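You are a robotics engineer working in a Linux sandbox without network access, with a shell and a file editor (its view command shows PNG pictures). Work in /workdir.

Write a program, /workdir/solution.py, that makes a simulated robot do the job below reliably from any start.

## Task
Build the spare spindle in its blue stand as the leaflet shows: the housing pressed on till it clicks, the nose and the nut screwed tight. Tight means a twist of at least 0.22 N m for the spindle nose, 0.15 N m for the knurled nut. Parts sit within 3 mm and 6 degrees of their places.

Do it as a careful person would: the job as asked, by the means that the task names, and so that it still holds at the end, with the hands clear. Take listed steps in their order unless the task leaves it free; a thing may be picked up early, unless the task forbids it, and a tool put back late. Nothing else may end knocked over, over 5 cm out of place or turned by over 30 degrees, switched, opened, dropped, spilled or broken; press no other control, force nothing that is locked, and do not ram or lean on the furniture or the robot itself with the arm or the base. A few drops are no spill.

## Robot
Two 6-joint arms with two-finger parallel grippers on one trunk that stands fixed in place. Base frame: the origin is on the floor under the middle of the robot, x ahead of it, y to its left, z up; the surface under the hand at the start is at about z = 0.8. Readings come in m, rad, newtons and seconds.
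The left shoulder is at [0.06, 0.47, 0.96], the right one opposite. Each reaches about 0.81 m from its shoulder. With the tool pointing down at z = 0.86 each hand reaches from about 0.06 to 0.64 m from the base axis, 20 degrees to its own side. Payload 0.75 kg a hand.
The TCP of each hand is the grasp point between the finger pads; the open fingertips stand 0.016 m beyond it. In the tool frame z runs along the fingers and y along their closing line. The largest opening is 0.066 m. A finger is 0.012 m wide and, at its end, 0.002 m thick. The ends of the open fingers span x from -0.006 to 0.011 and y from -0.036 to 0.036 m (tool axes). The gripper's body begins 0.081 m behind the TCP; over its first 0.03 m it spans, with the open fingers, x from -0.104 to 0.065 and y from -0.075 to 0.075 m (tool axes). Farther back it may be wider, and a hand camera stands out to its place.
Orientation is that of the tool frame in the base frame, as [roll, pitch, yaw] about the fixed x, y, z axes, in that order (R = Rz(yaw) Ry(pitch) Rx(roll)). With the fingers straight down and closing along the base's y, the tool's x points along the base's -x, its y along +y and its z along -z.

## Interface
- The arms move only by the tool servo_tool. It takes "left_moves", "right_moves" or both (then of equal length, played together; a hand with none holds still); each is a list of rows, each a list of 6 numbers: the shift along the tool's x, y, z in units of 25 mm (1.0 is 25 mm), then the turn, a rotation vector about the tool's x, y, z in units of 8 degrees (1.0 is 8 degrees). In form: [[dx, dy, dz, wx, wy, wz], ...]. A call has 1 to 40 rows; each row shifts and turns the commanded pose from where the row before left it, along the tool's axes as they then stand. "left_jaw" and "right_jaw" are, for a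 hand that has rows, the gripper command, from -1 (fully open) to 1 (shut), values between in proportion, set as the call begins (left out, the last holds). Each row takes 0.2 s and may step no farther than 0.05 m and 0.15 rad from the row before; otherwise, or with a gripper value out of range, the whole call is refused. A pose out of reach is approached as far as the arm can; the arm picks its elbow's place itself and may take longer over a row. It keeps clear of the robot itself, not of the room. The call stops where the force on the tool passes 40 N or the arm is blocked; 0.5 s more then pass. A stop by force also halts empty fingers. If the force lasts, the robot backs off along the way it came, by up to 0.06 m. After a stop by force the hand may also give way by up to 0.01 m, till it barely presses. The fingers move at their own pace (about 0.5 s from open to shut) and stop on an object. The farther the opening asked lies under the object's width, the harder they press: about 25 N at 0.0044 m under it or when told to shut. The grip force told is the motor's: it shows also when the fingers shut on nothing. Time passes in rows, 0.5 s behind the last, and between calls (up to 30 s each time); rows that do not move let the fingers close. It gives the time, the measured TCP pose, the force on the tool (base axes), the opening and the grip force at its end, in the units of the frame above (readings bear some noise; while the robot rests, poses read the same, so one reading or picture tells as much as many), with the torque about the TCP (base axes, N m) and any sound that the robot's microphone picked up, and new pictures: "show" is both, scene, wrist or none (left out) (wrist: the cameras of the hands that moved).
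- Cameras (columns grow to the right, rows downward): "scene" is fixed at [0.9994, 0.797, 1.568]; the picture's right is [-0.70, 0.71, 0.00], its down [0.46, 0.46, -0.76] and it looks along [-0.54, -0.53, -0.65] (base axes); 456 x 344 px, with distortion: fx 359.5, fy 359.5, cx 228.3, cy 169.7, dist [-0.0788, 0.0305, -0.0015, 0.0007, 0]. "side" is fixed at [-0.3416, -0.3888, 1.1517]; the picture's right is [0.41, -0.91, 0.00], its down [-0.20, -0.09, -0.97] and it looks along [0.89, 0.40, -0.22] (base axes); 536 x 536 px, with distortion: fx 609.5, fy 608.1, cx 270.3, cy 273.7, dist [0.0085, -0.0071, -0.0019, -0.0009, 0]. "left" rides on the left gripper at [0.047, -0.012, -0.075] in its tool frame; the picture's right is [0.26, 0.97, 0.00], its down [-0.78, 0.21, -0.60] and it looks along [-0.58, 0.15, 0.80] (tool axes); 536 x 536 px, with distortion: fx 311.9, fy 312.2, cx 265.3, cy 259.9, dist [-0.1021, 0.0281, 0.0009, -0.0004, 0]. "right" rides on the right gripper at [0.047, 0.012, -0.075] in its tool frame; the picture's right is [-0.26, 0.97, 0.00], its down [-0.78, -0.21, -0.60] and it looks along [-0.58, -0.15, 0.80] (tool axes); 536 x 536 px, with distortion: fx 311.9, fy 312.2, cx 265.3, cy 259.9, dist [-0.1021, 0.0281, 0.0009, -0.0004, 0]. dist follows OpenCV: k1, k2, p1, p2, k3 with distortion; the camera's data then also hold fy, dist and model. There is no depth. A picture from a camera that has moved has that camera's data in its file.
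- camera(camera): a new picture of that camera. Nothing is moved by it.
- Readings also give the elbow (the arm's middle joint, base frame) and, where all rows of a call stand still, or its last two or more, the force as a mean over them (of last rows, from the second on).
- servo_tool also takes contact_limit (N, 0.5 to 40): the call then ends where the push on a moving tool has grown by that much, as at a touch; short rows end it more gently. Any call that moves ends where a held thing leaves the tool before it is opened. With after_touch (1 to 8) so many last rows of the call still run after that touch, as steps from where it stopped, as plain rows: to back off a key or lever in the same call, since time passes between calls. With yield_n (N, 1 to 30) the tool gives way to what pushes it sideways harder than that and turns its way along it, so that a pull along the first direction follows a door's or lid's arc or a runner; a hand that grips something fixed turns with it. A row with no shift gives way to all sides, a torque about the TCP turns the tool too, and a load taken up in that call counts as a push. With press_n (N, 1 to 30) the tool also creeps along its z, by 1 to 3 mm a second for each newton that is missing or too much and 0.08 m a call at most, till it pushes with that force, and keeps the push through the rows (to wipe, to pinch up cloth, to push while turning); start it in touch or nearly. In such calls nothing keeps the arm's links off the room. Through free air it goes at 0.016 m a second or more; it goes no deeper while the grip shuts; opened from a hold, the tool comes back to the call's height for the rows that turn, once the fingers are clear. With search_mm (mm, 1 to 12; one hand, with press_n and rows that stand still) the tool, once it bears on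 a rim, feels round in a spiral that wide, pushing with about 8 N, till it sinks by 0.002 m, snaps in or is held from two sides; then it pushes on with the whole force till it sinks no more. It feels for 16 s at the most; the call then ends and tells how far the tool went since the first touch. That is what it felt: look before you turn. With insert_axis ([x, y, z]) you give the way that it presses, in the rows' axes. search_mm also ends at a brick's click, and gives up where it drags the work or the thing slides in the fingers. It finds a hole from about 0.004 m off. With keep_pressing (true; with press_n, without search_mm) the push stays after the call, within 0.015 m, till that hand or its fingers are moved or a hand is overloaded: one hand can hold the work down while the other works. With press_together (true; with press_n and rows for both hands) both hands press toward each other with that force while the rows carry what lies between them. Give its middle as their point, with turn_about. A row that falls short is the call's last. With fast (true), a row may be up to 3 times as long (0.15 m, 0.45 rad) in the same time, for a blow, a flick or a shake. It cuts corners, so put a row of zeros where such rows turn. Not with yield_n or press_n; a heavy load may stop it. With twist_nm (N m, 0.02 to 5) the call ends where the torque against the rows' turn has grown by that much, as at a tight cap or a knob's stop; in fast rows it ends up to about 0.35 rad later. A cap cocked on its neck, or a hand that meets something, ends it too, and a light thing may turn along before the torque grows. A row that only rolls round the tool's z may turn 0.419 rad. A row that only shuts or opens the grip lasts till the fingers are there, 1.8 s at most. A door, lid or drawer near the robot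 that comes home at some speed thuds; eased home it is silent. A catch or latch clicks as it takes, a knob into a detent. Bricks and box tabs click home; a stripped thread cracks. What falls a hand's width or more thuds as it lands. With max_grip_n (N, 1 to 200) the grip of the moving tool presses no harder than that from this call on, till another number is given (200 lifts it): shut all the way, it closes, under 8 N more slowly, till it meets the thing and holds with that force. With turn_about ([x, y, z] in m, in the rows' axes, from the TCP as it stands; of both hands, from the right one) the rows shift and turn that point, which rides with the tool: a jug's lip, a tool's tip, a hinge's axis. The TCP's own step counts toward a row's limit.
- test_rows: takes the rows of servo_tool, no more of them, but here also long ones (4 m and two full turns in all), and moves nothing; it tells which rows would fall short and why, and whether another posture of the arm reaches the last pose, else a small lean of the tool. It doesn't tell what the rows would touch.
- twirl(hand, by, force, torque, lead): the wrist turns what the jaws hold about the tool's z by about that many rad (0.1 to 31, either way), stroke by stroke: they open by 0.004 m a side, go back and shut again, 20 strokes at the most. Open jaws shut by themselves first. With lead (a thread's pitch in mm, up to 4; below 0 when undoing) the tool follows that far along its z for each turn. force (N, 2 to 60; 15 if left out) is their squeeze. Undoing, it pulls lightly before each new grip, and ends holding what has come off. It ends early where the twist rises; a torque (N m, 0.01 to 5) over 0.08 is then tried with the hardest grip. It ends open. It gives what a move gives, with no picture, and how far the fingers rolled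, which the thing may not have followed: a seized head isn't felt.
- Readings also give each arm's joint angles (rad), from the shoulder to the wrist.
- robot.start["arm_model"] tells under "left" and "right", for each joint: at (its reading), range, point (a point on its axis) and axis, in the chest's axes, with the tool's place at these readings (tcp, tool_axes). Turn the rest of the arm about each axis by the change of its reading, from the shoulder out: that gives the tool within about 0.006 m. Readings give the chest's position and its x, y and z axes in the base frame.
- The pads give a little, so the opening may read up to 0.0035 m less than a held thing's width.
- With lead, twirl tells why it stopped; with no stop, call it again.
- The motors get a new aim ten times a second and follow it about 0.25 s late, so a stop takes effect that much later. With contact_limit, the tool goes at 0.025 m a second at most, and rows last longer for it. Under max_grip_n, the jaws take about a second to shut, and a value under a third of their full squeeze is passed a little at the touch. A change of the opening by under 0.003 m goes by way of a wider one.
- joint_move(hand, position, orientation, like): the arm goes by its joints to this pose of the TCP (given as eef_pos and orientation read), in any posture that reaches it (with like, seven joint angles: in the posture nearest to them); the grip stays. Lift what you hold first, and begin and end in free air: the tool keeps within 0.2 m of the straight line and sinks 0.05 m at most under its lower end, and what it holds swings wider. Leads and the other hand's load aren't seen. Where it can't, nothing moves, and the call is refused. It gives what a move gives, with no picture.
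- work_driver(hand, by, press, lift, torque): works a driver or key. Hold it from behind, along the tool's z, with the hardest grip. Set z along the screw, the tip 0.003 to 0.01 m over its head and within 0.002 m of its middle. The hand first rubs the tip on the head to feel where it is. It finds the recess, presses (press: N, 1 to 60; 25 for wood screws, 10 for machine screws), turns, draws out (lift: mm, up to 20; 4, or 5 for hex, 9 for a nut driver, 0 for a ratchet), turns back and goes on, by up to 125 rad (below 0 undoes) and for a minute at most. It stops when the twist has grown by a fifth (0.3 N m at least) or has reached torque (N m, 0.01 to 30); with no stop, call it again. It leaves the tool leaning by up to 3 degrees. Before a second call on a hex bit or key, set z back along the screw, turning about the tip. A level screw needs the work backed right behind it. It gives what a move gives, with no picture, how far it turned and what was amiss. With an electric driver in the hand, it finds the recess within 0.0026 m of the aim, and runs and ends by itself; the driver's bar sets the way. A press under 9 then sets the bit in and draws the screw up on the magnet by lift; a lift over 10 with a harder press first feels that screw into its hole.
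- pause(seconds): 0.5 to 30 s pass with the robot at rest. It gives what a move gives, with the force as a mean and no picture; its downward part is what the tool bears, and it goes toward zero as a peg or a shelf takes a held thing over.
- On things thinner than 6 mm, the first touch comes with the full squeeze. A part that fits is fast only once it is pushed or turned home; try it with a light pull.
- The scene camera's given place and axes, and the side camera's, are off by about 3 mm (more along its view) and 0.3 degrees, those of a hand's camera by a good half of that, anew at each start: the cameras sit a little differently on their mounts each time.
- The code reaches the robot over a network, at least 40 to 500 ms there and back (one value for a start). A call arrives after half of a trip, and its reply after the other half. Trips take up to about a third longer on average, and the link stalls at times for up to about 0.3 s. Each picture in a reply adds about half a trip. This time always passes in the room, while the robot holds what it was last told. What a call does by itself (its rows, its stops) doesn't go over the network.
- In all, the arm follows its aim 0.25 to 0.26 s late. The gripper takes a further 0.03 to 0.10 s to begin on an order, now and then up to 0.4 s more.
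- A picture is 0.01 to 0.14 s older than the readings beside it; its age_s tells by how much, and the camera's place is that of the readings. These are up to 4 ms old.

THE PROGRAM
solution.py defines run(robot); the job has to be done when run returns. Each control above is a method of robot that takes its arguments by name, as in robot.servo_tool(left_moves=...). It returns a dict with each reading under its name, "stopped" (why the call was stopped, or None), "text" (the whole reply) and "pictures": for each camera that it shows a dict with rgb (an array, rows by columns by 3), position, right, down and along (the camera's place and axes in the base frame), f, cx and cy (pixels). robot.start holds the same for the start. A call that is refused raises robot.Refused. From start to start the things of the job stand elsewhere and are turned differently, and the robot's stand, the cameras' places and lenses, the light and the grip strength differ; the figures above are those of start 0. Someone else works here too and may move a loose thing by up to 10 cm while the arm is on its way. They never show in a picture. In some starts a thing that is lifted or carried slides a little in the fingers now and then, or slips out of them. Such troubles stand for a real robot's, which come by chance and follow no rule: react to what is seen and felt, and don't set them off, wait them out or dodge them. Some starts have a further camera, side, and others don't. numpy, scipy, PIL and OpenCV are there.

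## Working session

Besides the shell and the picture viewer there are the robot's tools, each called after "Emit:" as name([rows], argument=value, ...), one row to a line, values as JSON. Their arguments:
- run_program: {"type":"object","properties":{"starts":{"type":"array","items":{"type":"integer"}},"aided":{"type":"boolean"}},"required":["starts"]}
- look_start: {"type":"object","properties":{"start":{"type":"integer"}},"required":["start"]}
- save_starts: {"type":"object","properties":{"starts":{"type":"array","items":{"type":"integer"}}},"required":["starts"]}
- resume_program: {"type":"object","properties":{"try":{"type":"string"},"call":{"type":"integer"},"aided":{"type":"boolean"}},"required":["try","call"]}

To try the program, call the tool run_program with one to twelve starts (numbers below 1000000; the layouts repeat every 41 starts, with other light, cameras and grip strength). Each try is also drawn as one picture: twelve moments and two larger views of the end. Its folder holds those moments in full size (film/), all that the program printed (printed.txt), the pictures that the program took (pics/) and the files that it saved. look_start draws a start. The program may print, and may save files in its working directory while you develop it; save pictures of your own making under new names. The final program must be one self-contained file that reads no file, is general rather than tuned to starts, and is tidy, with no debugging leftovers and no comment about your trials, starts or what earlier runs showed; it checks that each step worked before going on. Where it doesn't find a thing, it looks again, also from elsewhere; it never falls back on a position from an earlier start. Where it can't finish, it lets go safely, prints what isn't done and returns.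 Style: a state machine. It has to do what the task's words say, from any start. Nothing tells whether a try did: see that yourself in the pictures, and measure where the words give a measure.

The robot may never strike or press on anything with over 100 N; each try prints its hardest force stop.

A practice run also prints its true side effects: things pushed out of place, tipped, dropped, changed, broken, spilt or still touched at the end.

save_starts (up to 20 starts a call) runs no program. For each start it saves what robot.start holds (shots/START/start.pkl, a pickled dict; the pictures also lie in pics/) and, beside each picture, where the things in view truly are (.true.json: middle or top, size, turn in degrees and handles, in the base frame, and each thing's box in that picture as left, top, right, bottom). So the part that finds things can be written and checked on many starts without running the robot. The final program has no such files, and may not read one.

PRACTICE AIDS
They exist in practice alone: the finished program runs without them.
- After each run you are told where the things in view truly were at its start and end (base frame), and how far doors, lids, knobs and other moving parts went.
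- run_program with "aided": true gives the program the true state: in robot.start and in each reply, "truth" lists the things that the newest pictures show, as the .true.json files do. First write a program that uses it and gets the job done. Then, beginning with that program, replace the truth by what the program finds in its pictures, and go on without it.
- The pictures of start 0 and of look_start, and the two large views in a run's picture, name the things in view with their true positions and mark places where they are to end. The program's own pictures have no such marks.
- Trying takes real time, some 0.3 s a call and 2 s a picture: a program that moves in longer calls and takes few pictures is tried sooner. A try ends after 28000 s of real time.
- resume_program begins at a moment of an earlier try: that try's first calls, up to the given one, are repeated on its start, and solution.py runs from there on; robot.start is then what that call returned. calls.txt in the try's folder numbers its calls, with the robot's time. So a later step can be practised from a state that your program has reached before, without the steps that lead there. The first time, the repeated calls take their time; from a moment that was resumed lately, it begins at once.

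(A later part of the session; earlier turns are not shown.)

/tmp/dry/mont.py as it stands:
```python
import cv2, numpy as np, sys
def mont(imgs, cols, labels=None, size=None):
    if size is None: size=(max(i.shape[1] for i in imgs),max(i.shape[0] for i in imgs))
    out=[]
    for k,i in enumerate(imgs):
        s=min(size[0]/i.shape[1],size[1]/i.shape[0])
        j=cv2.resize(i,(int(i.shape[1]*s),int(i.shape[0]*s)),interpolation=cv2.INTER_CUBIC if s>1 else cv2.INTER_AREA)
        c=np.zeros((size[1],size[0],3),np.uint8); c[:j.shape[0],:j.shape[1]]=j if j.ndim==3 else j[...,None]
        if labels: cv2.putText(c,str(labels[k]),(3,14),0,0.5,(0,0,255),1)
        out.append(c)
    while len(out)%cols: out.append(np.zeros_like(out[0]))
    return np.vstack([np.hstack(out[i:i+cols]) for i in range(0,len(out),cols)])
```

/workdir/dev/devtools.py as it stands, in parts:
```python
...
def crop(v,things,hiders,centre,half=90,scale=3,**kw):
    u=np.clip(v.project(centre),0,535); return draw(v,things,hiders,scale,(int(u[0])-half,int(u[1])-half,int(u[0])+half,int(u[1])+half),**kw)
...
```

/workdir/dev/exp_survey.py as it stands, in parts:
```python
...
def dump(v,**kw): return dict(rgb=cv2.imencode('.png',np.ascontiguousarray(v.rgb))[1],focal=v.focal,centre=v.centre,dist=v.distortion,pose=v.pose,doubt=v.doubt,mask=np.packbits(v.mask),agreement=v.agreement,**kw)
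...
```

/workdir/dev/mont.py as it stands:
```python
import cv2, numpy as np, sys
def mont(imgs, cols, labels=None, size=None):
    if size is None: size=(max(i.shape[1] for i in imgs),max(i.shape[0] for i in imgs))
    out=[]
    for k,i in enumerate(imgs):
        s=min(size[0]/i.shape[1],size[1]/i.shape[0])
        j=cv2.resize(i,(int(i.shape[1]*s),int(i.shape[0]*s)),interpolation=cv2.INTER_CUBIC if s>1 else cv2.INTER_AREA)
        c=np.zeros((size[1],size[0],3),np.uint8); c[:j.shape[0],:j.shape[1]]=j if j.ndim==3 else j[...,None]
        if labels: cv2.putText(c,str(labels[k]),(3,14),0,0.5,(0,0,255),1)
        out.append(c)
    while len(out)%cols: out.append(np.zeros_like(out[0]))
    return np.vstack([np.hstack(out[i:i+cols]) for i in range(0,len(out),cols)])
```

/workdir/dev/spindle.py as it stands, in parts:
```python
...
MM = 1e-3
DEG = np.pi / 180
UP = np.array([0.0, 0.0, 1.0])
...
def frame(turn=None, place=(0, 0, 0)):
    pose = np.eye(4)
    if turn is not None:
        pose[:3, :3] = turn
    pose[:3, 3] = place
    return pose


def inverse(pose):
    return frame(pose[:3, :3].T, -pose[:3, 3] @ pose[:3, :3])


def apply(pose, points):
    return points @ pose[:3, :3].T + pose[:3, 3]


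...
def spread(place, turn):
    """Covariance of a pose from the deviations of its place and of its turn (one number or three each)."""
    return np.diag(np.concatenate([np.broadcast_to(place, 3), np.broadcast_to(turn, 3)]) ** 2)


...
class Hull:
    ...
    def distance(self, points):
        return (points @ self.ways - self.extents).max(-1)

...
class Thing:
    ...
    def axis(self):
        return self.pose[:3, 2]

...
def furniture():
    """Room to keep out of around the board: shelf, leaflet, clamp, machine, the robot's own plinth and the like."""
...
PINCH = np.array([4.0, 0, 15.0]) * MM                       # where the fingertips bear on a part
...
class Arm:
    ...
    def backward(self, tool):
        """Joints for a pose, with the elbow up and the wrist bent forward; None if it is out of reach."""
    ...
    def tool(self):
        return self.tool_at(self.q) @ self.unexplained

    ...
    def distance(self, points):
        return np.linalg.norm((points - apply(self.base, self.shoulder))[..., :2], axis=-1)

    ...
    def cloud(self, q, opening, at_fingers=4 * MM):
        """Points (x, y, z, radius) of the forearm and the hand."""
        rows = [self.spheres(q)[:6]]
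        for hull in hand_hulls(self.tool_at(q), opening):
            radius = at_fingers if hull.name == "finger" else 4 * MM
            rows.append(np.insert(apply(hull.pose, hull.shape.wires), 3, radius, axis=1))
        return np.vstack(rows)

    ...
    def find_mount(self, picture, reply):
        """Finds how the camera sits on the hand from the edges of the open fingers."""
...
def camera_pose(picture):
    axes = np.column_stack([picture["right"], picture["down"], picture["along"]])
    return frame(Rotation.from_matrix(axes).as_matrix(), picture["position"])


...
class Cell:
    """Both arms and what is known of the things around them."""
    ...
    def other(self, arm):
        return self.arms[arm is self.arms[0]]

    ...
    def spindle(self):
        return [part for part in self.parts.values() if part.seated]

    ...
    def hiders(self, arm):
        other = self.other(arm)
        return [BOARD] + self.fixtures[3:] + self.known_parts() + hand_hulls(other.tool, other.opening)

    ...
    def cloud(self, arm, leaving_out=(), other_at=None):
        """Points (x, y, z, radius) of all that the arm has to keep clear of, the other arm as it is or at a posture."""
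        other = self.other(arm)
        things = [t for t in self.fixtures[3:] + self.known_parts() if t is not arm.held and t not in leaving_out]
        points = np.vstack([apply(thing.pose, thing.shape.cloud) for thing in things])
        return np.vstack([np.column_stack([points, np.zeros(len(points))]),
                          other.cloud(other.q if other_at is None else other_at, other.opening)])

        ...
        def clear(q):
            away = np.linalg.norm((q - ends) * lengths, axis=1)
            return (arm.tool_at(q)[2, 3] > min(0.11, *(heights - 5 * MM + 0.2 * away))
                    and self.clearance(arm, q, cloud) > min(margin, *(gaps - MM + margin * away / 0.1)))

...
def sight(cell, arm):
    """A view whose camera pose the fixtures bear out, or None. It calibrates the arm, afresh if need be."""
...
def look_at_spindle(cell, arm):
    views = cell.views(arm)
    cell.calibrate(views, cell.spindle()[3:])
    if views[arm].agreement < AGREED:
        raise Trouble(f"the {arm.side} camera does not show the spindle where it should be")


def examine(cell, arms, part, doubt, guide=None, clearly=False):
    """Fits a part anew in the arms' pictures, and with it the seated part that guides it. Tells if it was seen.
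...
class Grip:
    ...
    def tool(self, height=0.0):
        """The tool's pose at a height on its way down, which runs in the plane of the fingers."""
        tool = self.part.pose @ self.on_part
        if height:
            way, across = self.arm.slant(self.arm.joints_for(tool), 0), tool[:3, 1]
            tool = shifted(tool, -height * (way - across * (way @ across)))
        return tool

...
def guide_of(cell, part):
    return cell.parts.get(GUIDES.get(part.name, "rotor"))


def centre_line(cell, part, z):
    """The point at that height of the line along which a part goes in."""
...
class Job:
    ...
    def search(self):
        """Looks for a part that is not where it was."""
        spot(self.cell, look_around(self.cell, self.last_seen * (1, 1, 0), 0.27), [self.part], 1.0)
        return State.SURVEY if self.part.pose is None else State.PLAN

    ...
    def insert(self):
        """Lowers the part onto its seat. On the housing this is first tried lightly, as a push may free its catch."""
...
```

```bash
cd /workdir; cat > dev/t90.py <<'E'
import sys,glob,pickle,json; sys.path.insert(0,'dev')
import spindle; from spindle import *
class R: pass
def load(n):
    r=R(); r.start=pickle.load(open(f'shots/{n}/start.pkl','rb')); c=Cell(r)
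    T=json.load(open(f'shots/{n}/pics/000_scene.true.json')); T=T if isinstance(T,list) else T.get('things')
    st=[t for t in T if 'stand' in t['name']]
    if not st:
        T=json.load(open(f'shots/{n}/pics/000_right.true.json')); st=[t for t in T if 'stand' in t['name']]
    o=np.array([*st[0]['centre'][:2],0.81])
    for a in c.arms: a.base=frame(None,-o)
    return c,o
def gap(c,arm,q):
    pts=arm.cloud(q,arm.opening,0)
    return min((h.distance(pts[:,:3])-pts[:,3]).min() for h in c.furniture[:3])
def along(c,arm,path):
    path=[arm.q]+path
    return [[gap(c,arm,a+(b-a)*s) for s in np.linspace(0,1,21)] for a,b in zip(path,path[1:])]
if __name__=='__main__':
  for n in sorted(int(x.split('/')[1]) for x in glob.glob('shots/*')):
    c,o=load(n); out=[]
    for arm in c.arms:
        t=[-1.0,2.55,0,1.15,0]
        g=along(c,arm,[np.array([arm.q[0],*t]),np.array([arm.parked[0],*t]),arm.parked])
        out.append(f"{(arm.tool[:3,3]*1e3).round()} w{arm.q[0]:.2f} g0 {g[0][0]*1e3:4.0f} min {[round(min(x)*1e3) for x in g]}")
    print(n,(o[:2]*1e3).round(),' | '.join(out))
E
python dev/t90.py
```

```text
0 [395. -10.] [-117.   94.  247.] w-1.06 g0  157 min [146, 175, 187] | [ -94. -176.  291.] w0.87 g0   85 min [16, 49, 72]
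1 [395. -10.] [-77. 167. 223.] w-0.88 g0   78 min [77, 156, 187] | [-136. -120.  301.] w1.04 g0  107 min [49, 67, 72]
2 [395. -10.] [-68. 145. 223.] w-0.90 g0   90 min [87, 157, 187] | [ -87. -166.  312.] w0.87 g0   87 min [18, 50, 72]
3 [545.  40.] [-239.  138.  298.] w-0.87 g0  225 min [225, 292, 325] | [-205. -137.  222.] w0.93 g0  150 min [113, 150, 181]
4 [ 395. -110.] [-42. 138. 221.] w-0.99 g0   85 min [85, 167, 187] | [ -21. -224.  275.] w0.41 g0   63 min [7, 41, 117]
5 [395. -10.] [-121.  106.  278.] w-1.05 g0  166 min [154, 175, 187] | [ -77. -145.  244.] w0.89 g0   80 min [20, 51, 72]
6 [395. -10.] [-61. 129. 223.] w-0.91 g0   96 min [94, 158, 187] | [ -84. -161.  261.] w0.87 g0   82 min [18, 50, 72]
7 [395. -10.] [-75. 163. 253.] w-0.88 g0   95 min [94, 156, 187] | [ -25. -186.  224.] w0.73 g0   50 min [-10, 41, 72]
8 [395. -10.] [-114.   83.  278.] w-1.06 g0  177 min [158, 176, 187] | [ -30. -194.  223.] w0.72 g0   50 min [-12, 40, 72]
9 [445. -60.] [-168.  147.  290.] w-1.06 g0  174 min [174, 221, 233] | [ -94. -167.  266.] w0.70 g0  116 min [48, 89, 133]
10 [395. -10.] [-80. 174. 285.] w-0.88 g0  108 min [107, 155, 187] | [-131. -110.  275.] w1.04 g0  105 min [50, 67, 72]
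11 [395. -60.] [-47. 127. 222.] w-0.95 g0   95 min [91, 163, 187] | [ -65. -198.  283.] w0.67 g0   89 min [12, 41, 91]
12 [395. -10.] [-110.   65.  256.] w-1.07 g0  175 min [158, 177, 187] | [ -57. -236.  244.] w0.68 g0   50 min [-19, 33, 72]
13 [ 445. -160.] [-93. 199. 221.] w-0.98 g0   69 min [69, 212, 233] | [ -56. -198.  246.] w0.33 g0   88 min [51, 92, 184]
14 [395. -10.] [-124.  115.  276.] w-1.05 g0  162 min [152, 174, 187] | [-58. -98. 223.] w0.92 g0   74 min [28, 53, 72]
15 [395. -10.] [-69. 148. 223.] w-0.90 g0   89 min [85, 157, 187] | [ -64. -115.  223.] w0.90 g0   76 min [25, 52, 72]
16 [395. -10.] [-74. 161. 223.] w-0.89 g0   81 min [81, 156, 187] | [-58. -97. 222.] w0.92 g0   73 min [28, 53, 72]
17 [545.  40.] [-281.   80.  283.] w-1.04 g0  274 min [274, 311, 324] | [-227. -196.  223.] w0.88 g0  114 min [103, 146, 181]
18 [445. -60.] [-170.  153.  255.] w-1.05 g0  152 min [152, 221, 233] | [-154. -143.  308.] w0.86 g0  144 min [85, 100, 133]
19 [395. -10.] [-70. 151. 223.] w-0.89 g0   88 min [84, 157, 187] | [ -75. -141.  224.] w0.89 g0   77 min [21, 51, 72]
20 [495.  90.] [-173.   58.  223.] w-0.89 g0  196 min [195, 248, 279] | [-161. -206.  244.] w0.91 g0   80 min [43, 98, 120]
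21 [ 495. -110.] [-151.  194.  223.] w-0.94 g0   98 min [98, 253, 279] | [-190.  -70.  312.] w0.87 g0  202 min [158, 160, 194]
22 [395. -10.] [-77. 167. 223.] w-0.88 g0   79 min [77, 156, 187] | [ -75. -141.  224.] w0.89 g0   77 min [21, 51, 72]
23 [395. -60.] [-105.   59.  222.] w-1.12 g0  163 min [155, 183, 187] | [ -25. -241.  273.] w0.50 g0   45 min [-16, 33, 91]
24 [495.  40.] [-181.  125.  302.] w-0.88 g0  201 min [201, 247, 279] | [-224. -145.  273.] w1.05 g0  149 min [107, 127, 139]
25 [495.  40.] [-158.  208.  299.] w-0.68 g0  138 min [138, 229, 279] | [-151. -123.  223.] w0.94 g0  121 min [78, 113, 139]
26 [395. -10.] [-89. 189. 312.] w-0.87 g0  119 min [117, 154, 187] | [-54. -85. 222.] w0.93 g0   67 min [30, 54, 72]
27 [ 395. -110.] [-105.  113.  221.] w-1.11 g0  128 min [128, 182, 187] | [ -60. -141.  303.] w0.67 g0  126 min [53, 61, 117]
28 [395. -10.] [-70. 151. 223.] w-0.89 g0   89 min [85, 157, 187] | [ -79. -149.  223.] w0.88 g0   77 min [20, 50, 72]
29 [395. -10.] [-128.  124.  270.] w-1.04 g0  155 min [147, 174, 187] | [ -66. -119.  223.] w0.90 g0   77 min [24, 52, 72]
30 [395. -10.] [-55. 110. 223.] w-0.92 g0  112 min [103, 160, 187] | [ -44. -219.  266.] w0.69 g0   60 min [-16, 37, 72]
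31 [495. -60.] [-159.  171.  222.] w-0.91 g0  116 min [116, 251, 279] | [-198. -132.  294.] w0.86 g0  154 min [121, 149, 175]
32 [395. -60.] [-45. 115. 222.] w-0.96 g0  107 min [100, 164, 187] | [-101. -138.  296.] w0.86 g0  115 min [50, 58, 91]
33 [495.  90.] [-138.  128.  224.] w-0.70 g0  133 min [133, 231, 279] | [-145. -778.  258.] w-0.64 g0   -3 min [-29, 30, 120]
34 [395. -10.] [-126.  119.  265.] w-1.05 g0  154 min [145, 174, 187] | [ -78. -147.  224.] w0.88 g0   77 min [20, 50, 72]
35 [395. -10.] [-77. 166. 253.] w-0.88 g0   93 min [93, 156, 187] | [ -66. -119.  223.] w0.90 g0   77 min [24, 52, 72]
36 [395. -10.] [-113.   81.  270.] w-1.06 g0  174 min [156, 176, 187] | [ -94. -176.  280.] w0.87 g0   84 min [16, 49, 72]
37 [495.  40.] [-161.   79.  222.] w-0.91 g0  175 min [175, 250, 279] | [-171. -183.  252.] w0.89 g0  104 min [66, 107, 139]
38 [ 395. -110.] [-45. 163. 222.] w-0.96 g0   67 min [67, 164, 187] | [ -83. -169.  338.] w0.65 g0  120 min [48, 58, 117]
39 [395. -60.] [-117.  142.  255.] w-1.06 g0  129 min [128, 176, 187] | [ -80. -103.  287.] w0.88 g0  103 min [54, 59, 91]
40 [395. -10.] [-64. 135. 223.] w-0.90 g0   93 min [92, 158, 187] | [-135. -117.  285.] w1.04 g0  106 min [50, 67, 72]
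64 [395. -60.] [-105.   62.  222.] w-1.11 g0  160 min [153, 182, 187] | [ -86. -222.  330.] w0.65 g0   77 min [8, 41, 91]
105 [395. -60.] [-108.  103.  270.] w-1.08 g0  157 min [151, 178, 187] | [ -42. -234.  255.] w0.54 g0   52 min [-10, 34, 91]
146 [395. -60.] [-105.   66.  222.] w-1.11 g0  157 min [149, 182, 187] | [ -74. -265.  268.] w0.51 g0   21 min [-16, 33, 91]
187 [395. -60.] [-44. 109. 222.] w-0.97 g0  113 min [104, 165, 187] | [ -41. -237.  271.] w0.53 g0   49 min [-10, 34, 91]
221 [395. -10.] [-64. 137. 223.] w-0.90 g0   93 min [91, 158, 187] | [ -81. -154.  285.] w0.88 g0   84 min [19, 50, 72]
228 [395. -60.] [-105.   63.  222.] w-1.11 g0  159 min [152, 182, 187] | [ -23. -315.  320.] w0.30 g0  -10 min [-30, -3, 91]
269 [395. -60.] [-105.   72.  222.] w-1.11 g0  154 min [147, 181, 187] | [-114. -155.  325.] w0.85 g0  118 min [48, 57, 91]
310 [395. -60.] [-45. 115. 222.] w-0.96 g0  107 min [101, 164, 187] | [ -83. -219.  247.] w0.65 g0   67 min [8, 41, 91]
351 [395. -60.] [-47. 126. 222.] w-0.95 g0   96 min [93, 163, 187] | [-102. -238.  254.] w0.63 g0   48 min [5, 40, 91]
```

```bash
cd /workdir; cat > dev/t91.py <<'E'
import glob,re,collections,numpy as np
S=collections.defaultdict(list); F=collections.defaultdict(list)
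for f in sorted(glob.glob('runs/0[45]*_start*/notes.txt')):
    if int(f[5:8])<46: continue
    last=None; part=None; feels=0; low=None; ins=False
    for l in open(f,errors='ignore'):
        m=re.match(r'\[\d+\] == (\w+) (.*?) t=',l)
        if m:
            if ins: F[part].append((feels,m[1]))
            if m[1]=='RELEASE' and last: S[part].append((f[5:17],*last,low))
            part=m[2]; last=None; feels=0; ins=m[1]=='INSERT'
        if ' feel ' in l: feels+=1
        m=re.search(r'#\d+ insert \[(.*?)\] tilt \[(.*?)\] inhand \[(.*?)\] lean (\S+)(.*)',l)
        if m:
            p=np.array(m[1].split(),float); t=np.array(m[2].split(),float)
            cs=np.array(re.findall(part.split()[-1]+r':(\d+)/([\d.]+)',m[5]),float).reshape(-1,2)
            last=(np.hypot(*p[:2]),p[2],np.hypot(*t),cs[:,0]@cs[:,1]/(cs[:,0].sum()+3),cs[:,0].sum())
for k,v in S.items():
    a=np.array([x[1:6] for x in v]); print(k,len(v),collections.Counter(F[k]).most_common())
    print('   xy',np.percentile(a[:,0],[50,90,97,100]).round(1),'z',np.percentile(a[:,1],[0,50,90,100]).round(1),'tilt',np.percentile(a[:,2],[50,90,97,100]).round(1),'share',np.percentile(a[:,3],[0,3,10,50]).round(2),'n',np.percentile(a[:,4],[0,10,50]).round())
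E
python dev/t91.py
```

```text
rear cover 36 [((0, 'RELEASE'), 34), ((1, 'RELEASE'), 2), ((1, 'LIFT'), 1)]
   xy [0.6 1.2 1.5 2.1] z [24.9 25.2 28.4 29. ] tilt [0.2 6.9 7.6 8.7] share [0.7  0.72 0.73 0.75] n [667. 698. 735.]
small bearing 36 [((0, 'RELEASE'), 36), ((0, 'LIFT'), 8), ((1, 'LIFT'), 3)]
   xy [0.6 1.3 1.9 2.1] z [44.7 46.6 48.2 49.1] tilt [ 0.8  8.2 10.2 11.8] share [0.64 0.67 0.7  0.73] n [202. 217. 242.]
rotor 35 [((0, 'RELEASE'), 34), ((1, 'RELEASE'), 1)]
   xy [0.9 1.3 1.3 1.5] z [29.4 29.7 30.1 31.4] tilt [0.6 1.8 3.1 3.7] share [0.7  0.71 0.71 0.74] n [740. 783. 859.]
motor housing 34 [((0, 'RELEASE'), 34)]
   xy [0.7 1.  1.3 2. ] z [44.1 45.3 45.8 47.6] tilt [0.7 1.5 2.7 7.8] share [0.68 0.68 0.69 0.72] n [787. 823. 872.]
cooling fan 34 [((0, 'RELEASE'), 34)]
   xy [0.9 1.7 2.2 2.3] z [116.9 118.7 119.6 119.9] tilt [0.4 0.7 0.8 1.3] share [0.69 0.7  0.7  0.73] n [270. 291. 323.]
large bearing 35 [((0, 'RELEASE'), 33), ((1, 'RELEASE'), 1), ((2, 'RELEASE'), 1)]
   xy [ 0.9  2.   9.3 23. ] z [ 85.7 128.3 129.2 129.6] tilt [0.5 1.2 5.  9.4] share [0.   0.64 0.7  0.75] n [  0. 277. 298.]
spindle nose 33 [((0, 'RELEASE'), 32), ((0, 'LIFT'), 1), ((1, 'RELEASE'), 1), ((1, 'LIFT'), 1), ((2, 'LIFT'), 1), ((3, 'LIFT'), 1)]
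   xy [0.6 1.1 1.3 1.5] z [113.4 114.6 116.2 117.2] tilt [0.3 0.6 3.2 4. ] share [0.67 0.68 0.7  0.73] n [359. 415. 435.]
dust ring 33 [((0, 'RELEASE'), 30), ((1, 'RELEASE'), 3)]
   xy [1.2 1.7 2.  3.1] z [144.8 147.5 148.3 148.6] tilt [0.4 0.8 1.3 1.4] share [0.73 0.73 0.74 0.78] n [ 65. 108. 170.]
brass collet 33 [((0, 'RELEASE'), 32), ((1, 'RELEASE'), 1)]
   xy [1.1 1.8 2.5 2.6] z [174.8 175.7 177.9 179.4] tilt [0.6 1.7 3.8 4.7] share [0.55 0.57 0.58 0.67] n [70. 73. 79.]
long trimming burr 33 [((0, 'RELEASE'), 33), ((1, 'LIFT'), 1)]
   xy [1.3 1.9 2.4 2.8] z [174.4 176.2 177.3 178. ] tilt [0.6 1.1 1.2 1.3] share [0.64 0.64 0.65 0.67] n [112. 116. 128.]
knurled nut 33 [((0, 'RELEASE'), 23), ((1, 'RELEASE'), 8), ((1, 'LIFT'), 3), ((2, 'RELEASE'), 2), ((2, 'LIFT'), 2)]
   xy [1.1 4.3 5.2 5.9] z [177.6 178.2 180.2 181. ] tilt [1.1 2.4 3.1 5.6] share [0.63 0.64 0.66 0.71] n [130. 187. 211.]
```

```bash
cd /workdir; cat > dev/t92.py <<'E'
import sys,glob,pickle,json; sys.path.insert(0,'dev')
import spindle; from spindle import *
from devtools import crop
from t90 import load
c,o=load(221); st=c.robot.start; D='runs/058_start221/pics/'
told={}
for a in c.arms:
    a.find_mount(st['pictures'][a.side],st)
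    told[a]=inverse(frame(Rotation.from_euler('xyz',st[a.side+'_orientation']).as_matrix(),st[a.side+'_eef_pos']))@camera_pose(st['pictures'][a.side])
cur={}
def at(n,**op):
    cur.clear()
    for a in c.arms:
        try: j=json.load(open(f'{D}{n:03d}_{a.side}.json'))
        except FileNotFoundError: continue
        j['rgb']=cv2.imread(f'{D}{n:03d}_{a.side}.png')[...,::-1].copy(); cur[a.side]=j
        tool=camera_pose(j)@inverse(told[a]); a.q=a.backward(tool); a.unexplained=frame(); a.opening=op.get(a.side,0.066)
c.pictures=lambda *arms:cur
ns=sorted({int(f.split('/')[-1][:3]) for f in glob.glob(D+'*.png')})
for n in ns[1:13]:
    at(n)
    for a in c.arms:
        if a.side in cur: c.other(a).q=c.other(a).parked; v=sight(c,a); print(n,a.side,v and round(v.agreement,2),end='; ')
for p in list(c.parts.values())[:8]: p.pose=frame(None,UP*p.seat); p.seated=True
L,R=c.arms
for n in (421,424,437,441,463):
    at(n,left=0.066,right=0.028 if n<460 else 0.0105)
    for a in c.arms:
        try: look_at_spindle(c,a)
        except Trouble as e: print(e)
p=c.parts['brass collet']; R.held=p
p.pose=frame(None,apply(R.tool,PINCH)-UP*p.grip); R.in_hand=inverse(R.tool)@p.pose
ims=[]
def note(w,*a):
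    if w=='measure' and p in a[1]:
        print('   ',(p.place*1e3).round(1),(p.axis[:2]*57.3).round(1),[(n,round(s,2)) for (v,t),(n,s) in a[2].items() if t is p],'line',(centre_line(c,p,p.entry)*1e3).round(1))
        ims.append(np.hstack([crop(v,list(a[1]),c.hiders(arm),p.middle,60,4,spacing=5) for arm,v in a[0].items()]))
spindle.note=note
for n,d,g in ((463,spread(2*MM,4*DEG),1),(463,spread(1.5*MM,2*DEG),1),(466,spread(.8*MM,1.2*DEG),1),(473,spread(1.5*MM,2*DEG),0),(480,spread(1.5*MM,2*DEG),0)):
    at(n,right=0.0105); p.pose=R.tool@R.in_hand; print(n,'expected',(p.place*1e3).round(1),(p.axis[:2]*57.3).round(1),R.q.round(2))
    if n==480: pickle.dump(0,open('/dev/null','wb'))
    print('  seen',examine(c,[R,L],p,d,guide_of(c,p) if g else None),(p.place*1e3).round(1),(p.axis[:2]*57.3).round(1))
while len(ims)%2: ims.append(ims[0]*0)
cv2.imwrite('dev/m221b.png',np.vstack([np.hstack(ims[i:i+2]) for i in range(0,len(ims),2)]))
E
python dev/t92.py
```

```text
4 left 0.72; 7 left 0.7; 10 left 0.63; 12 left 0.65; 15 left 0.67; 18 left 0.59; 22 right None; 25 right 0.7; 28 right 0.7; 31 right 0.66; 34 right 0.71; 36 right 0.58; 463 expected [  3.7  -9.9 206.6] [ 0. -0.] [0.91 0.31 1.33 0.   0.93 0.11]
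    [  4.7  -8.9 206.3] [-0.4  0.5] [(82, np.float64(0.76)), (44, np.float64(0.69))] line [ -0.   -0.1 185. ]
  seen True [  4.7  -8.9 206.3] [-0.4  0.5]
463 expected [  4.7  -8.9 206.3] [-0.4  0.5] [0.91 0.31 1.33 0.   0.93 0.11]
    [  4.8  -8.9 206.3] [-0.4  0.5] [(82, np.float64(0.76)), (44, np.float64(0.69))] line [ -0.   -0.1 185. ]
  seen True [  4.8  -8.9 206.3] [-0.4  0.5]
466 expected [  0.1  -2.7 191.5] [-0.2 -0. ] [0.93 0.31 1.37 0.   0.88 0.12]
    [  0.1  -2.6 191.3] [-0.   0.1] [(82, np.float64(0.77)), (46, np.float64(0.71))] line [ -0.    0.1 185. ]
  seen True [  0.1  -2.6 191.3] [-0.   0.1]
473 expected [  1.8   0.6 185.2] [0.1 0.1] [0.93 0.33 1.36 0.   0.87 0.12]
    [  1.5   0.5 185.2] [ 0.3 -0.1] [(81, np.float64(0.74)), (40, np.float64(0.59))] line [ -0.    0.1 185. ]
  seen True [  1.5   0.5 185.2] [ 0.3 -0.1]
480 expected [  4.1   3.7 179.4] [-1.1 -1.4] [0.93 0.33 1.4  0.   0.8  0.11]
    [  4.2   4.3 180.4] [-0.3 -1.5] [(60, np.float64(0.4)), (41, np.float64(0.39))] line [ -0.    0.1 185. ]
    [  8.7  10.2 183.5] [-18.4 -25.5] [(69, np.float64(0.7)), (45, np.float64(0.67))] line [ -0.    0.1 185. ]
  seen True [  8.7  10.2 183.5] [-18.4 -25.5]
```

View /workdir/dev/m221b.png

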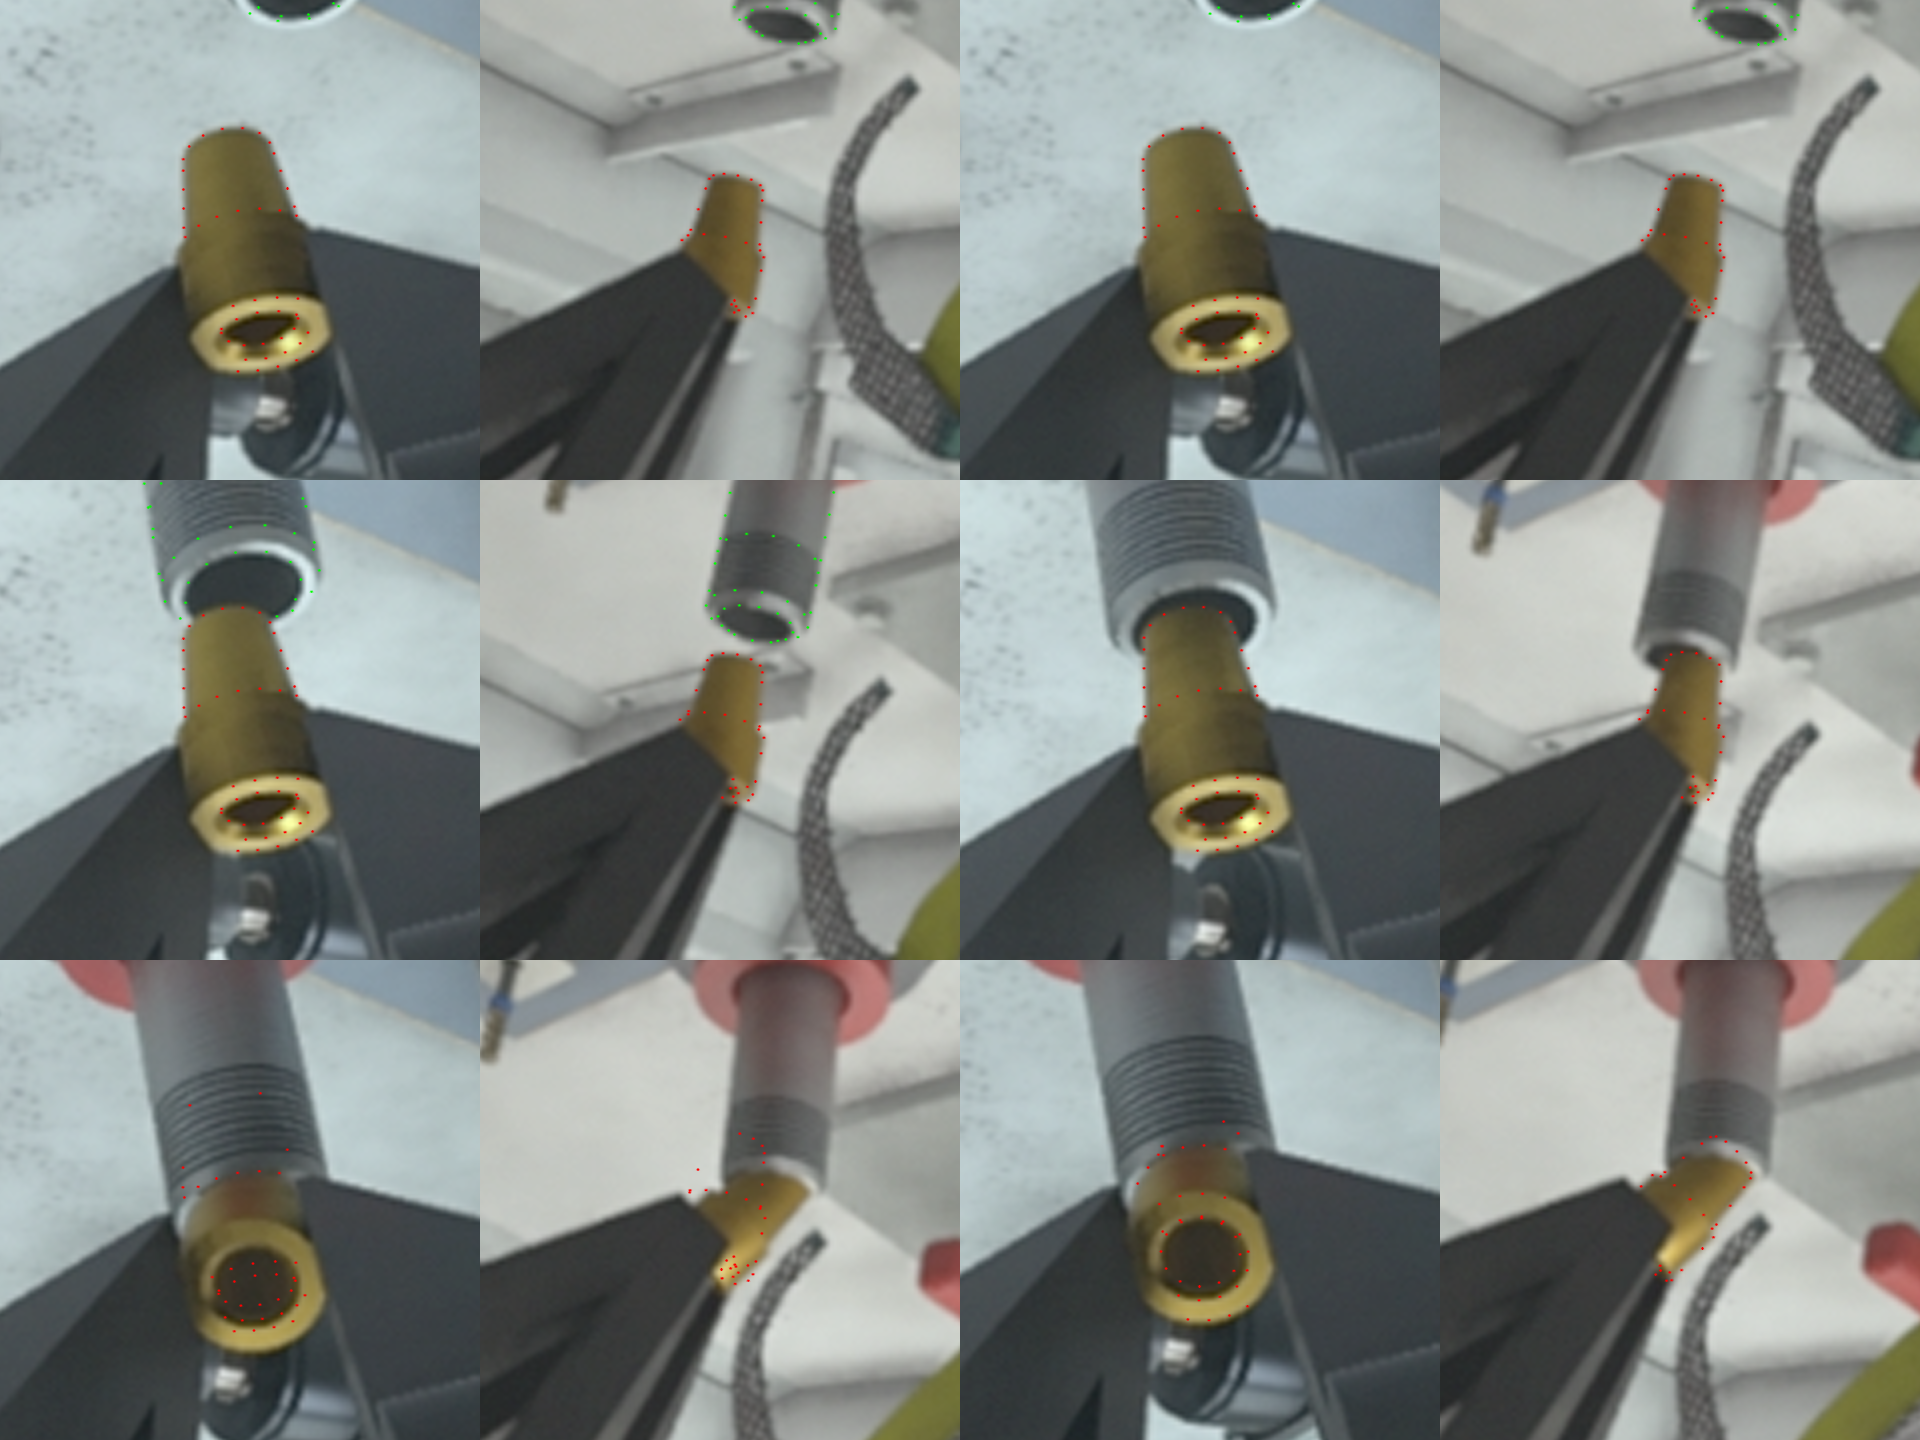

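```bash
cd /workdir; cat > dev/t93.py <<'E'
import glob,re,collections,numpy as np,sys
S=collections.defaultdict(list)
for f in sorted(glob.glob('runs/0[456]*_start*/notes.txt')):
    if int(f[5:8])<int(sys.argv[1]): continue
    part=None; feels=0; ins=False; g=None; lows=[]
    for l in open(f,errors='ignore'):
        m=re.match(r'\[\d+\] == (\w+) (.*?) t=',l)
        if m:
            if ins and g is not None: S[part].append((np.hypot(*g[:2]),g[2],feels==0 and m[1]=='RELEASE',f[5:17],lows[:3]))
            if ins: g=None
            part=m[2]; feels=0; ins=m[1]=='INSERT'; lows=[]
        if ' feel ' in l: feels+=1
        m=re.search(r'glide \S+ \[(.*?)\]',l)
        if m: g=np.array(m[1].split(),float)
        m=re.search(r'lower \[(.*?)\] (\S+)',l)
        if m: lows.append((round(float(np.hypot(*np.array(m[1].split(),float))),1),float(m[2])))
for k,v in S.items():
    ok=[x[0] for x in v if x[2]]; print(k,len(v),'ok',np.percentile(ok,[50,80,95,100]).round(1))
    for x in v:
        if not x[2]: print('     ',round(x[0],1),x[1],x[3],x[4])
E
python dev/t93.py 50
```

```text
rear cover 29 ok [0.7 1.  1.4 1.8]
      0.3 -1.0 054_start173 [(2.1, 32.8), (2.1, 31.7), (2.0, 30.8)]
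      0.6 -0.3 054_start175 [(0.5, 31.2), (1.0, 31.0), (1.3, 31.2)]
      0.7 -1.4 054_start201 [(0.5, 32.3), (1.6, 32.5), (1.8, 30.7)]
small bearing 35 ok [0.7 1.1 1.8 2.4]
      0.9 -1.6 051_start126 [(0.4, 49.1), (0.2, 47.5), (1.0, 47.6)]
      0.9 -0.5 051_start174 [(0.8, 51.1), (1.8, 50.3), (1.4, 48.5)]
      0.7 0.8 051_start174 [(0.4, 47.4), (0.2, 47.0), (0.7, 47.1)]
      1.1 -1.2 053_start141 [(0.5, 49.6), (0.6, 49.5), (1.1, 49.6)]
      0.8 0.1 053_start154 [(1.6, 51.9), (2.6, 50.8), (2.0, 49.8)]
      1.5 -1.4 054_start175 [(1.8, 50.8), (2.6, 50.4), (2.6, 50.0)]
      0.8 -1.1 057_start166 [(0.5, 49.3), (0.9, 49.6), (2.0, 49.8)]
rotor 28 ok [0.6 1.1 1.5 1.8]
motor housing 28 ok [0.7 1.  1.6 1.7]
cooling fan 28 ok [0.4 0.7 1.1 1.2]
large bearing 28 ok [0.4 0.6 1.  2.2]
      1.5 0.3 053_start153 [(2.1, 185.4), (3.2, 184.7), (4.4, 177.5)]
spindle nose 31 ok [0.5 0.8 1.  1.6]
      0.9 -1.4 051_start126 [(0.4, 184.8), (0.5, 182.8), (0.4, 179.5)]
      0.2 0.2 051_start144 [(0.4, 184.3), (0.5, 181.2), (0.3, 179.5)]
      0.5 -0.3 053_start161 [(0.3, 184.2), (0.4, 181.9), (0.6, 178.7)]
      0.7 0.0 057_start161 [(0.3, 184.4), (0.4, 181.5), (0.4, 179.8)]
dust ring 28 ok [0.5 0.7 1.2 1.4]
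      0.9 -1.8 051_start174 [(0.4, 183.8), (1.3, 183.2)]
      0.6 -0.4 053_start140 [(0.5, 184.4), (1.2, 184.3)]
      2.2 2.7 053_start153 [(0.7, 186.6), (0.5, 183.1), (0.3, 180.8)]
brass collet 28 ok [0.5 0.9 1.5 1.8]
      0.4 -0.2 052_start157 [(0.7, 182.9), (0.6, 180.7), (1.1, 179.0)]
long trimming burr 29 ok [0.5 0.9 1.2 1.6]
      0.9 -0.1 053_start140 [(2.2, 192.5), (3.7, 192.3), (5.6, 191.2)]
knurled nut 33 ok [0.5 1.  1.2 1.4]
      1.3 -2.1 051_start126 [(1.1, 221.6), (0.4, 218.8), (0.8, 206.4)]
      0.1 -1.1 051_start174 [(0.3, 223.7), (0.8, 220.7), (0.4, 206.7)]
      0.6 -0.4 052_start143 [(0.5, 226.2), (0.2, 224.4), (0.9, 223.2)]
      0.6 1.1 053_start140 [(0.4, 223.5), (0.9, 220.0), (0.9, 209.5)]
      0.6 0.3 053_start145 [(0.8, 223.4), (0.9, 221.0), (0.3, 220.4)]
      0.8 -2.1 053_start148 [(0.5, 220.0), (0.5, 211.1), (0.6, 208.3)]
      0.4 -1.5 053_start148 [(0.6, 221.7), (0.5, 220.3), (0.5, 209.4)]
      0.5 1.6 053_start154 [(0.7, 224.6), (0.8, 222.1), (0.9, 220.0)]
      0.2 -0.2 053_start161 [(0.9, 224.8), (1.5, 223.4), (0.7, 221.3)]
      0.6 -0.1 054_start175 [(1.8, 221.5), (0.9, 221.4), (0.9, 221.2)]
      0.3 0.4 054_start181 [(0.2, 225.8), (0.4, 225.7), (3.8, 204.9)]
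      0.2 -0.8 054_start181 [(0.7, 219.4), (0.8, 210.3), (1.3, 206.3)]
      0.4 1.3 054_start191 [(0.9, 224.4), (0.2, 222.8), (0.7, 222.0)]
      0.4 -1.1 057_start143 [(1.5, 221.7), (0.1, 218.8), (0.7, 212.3)]
```

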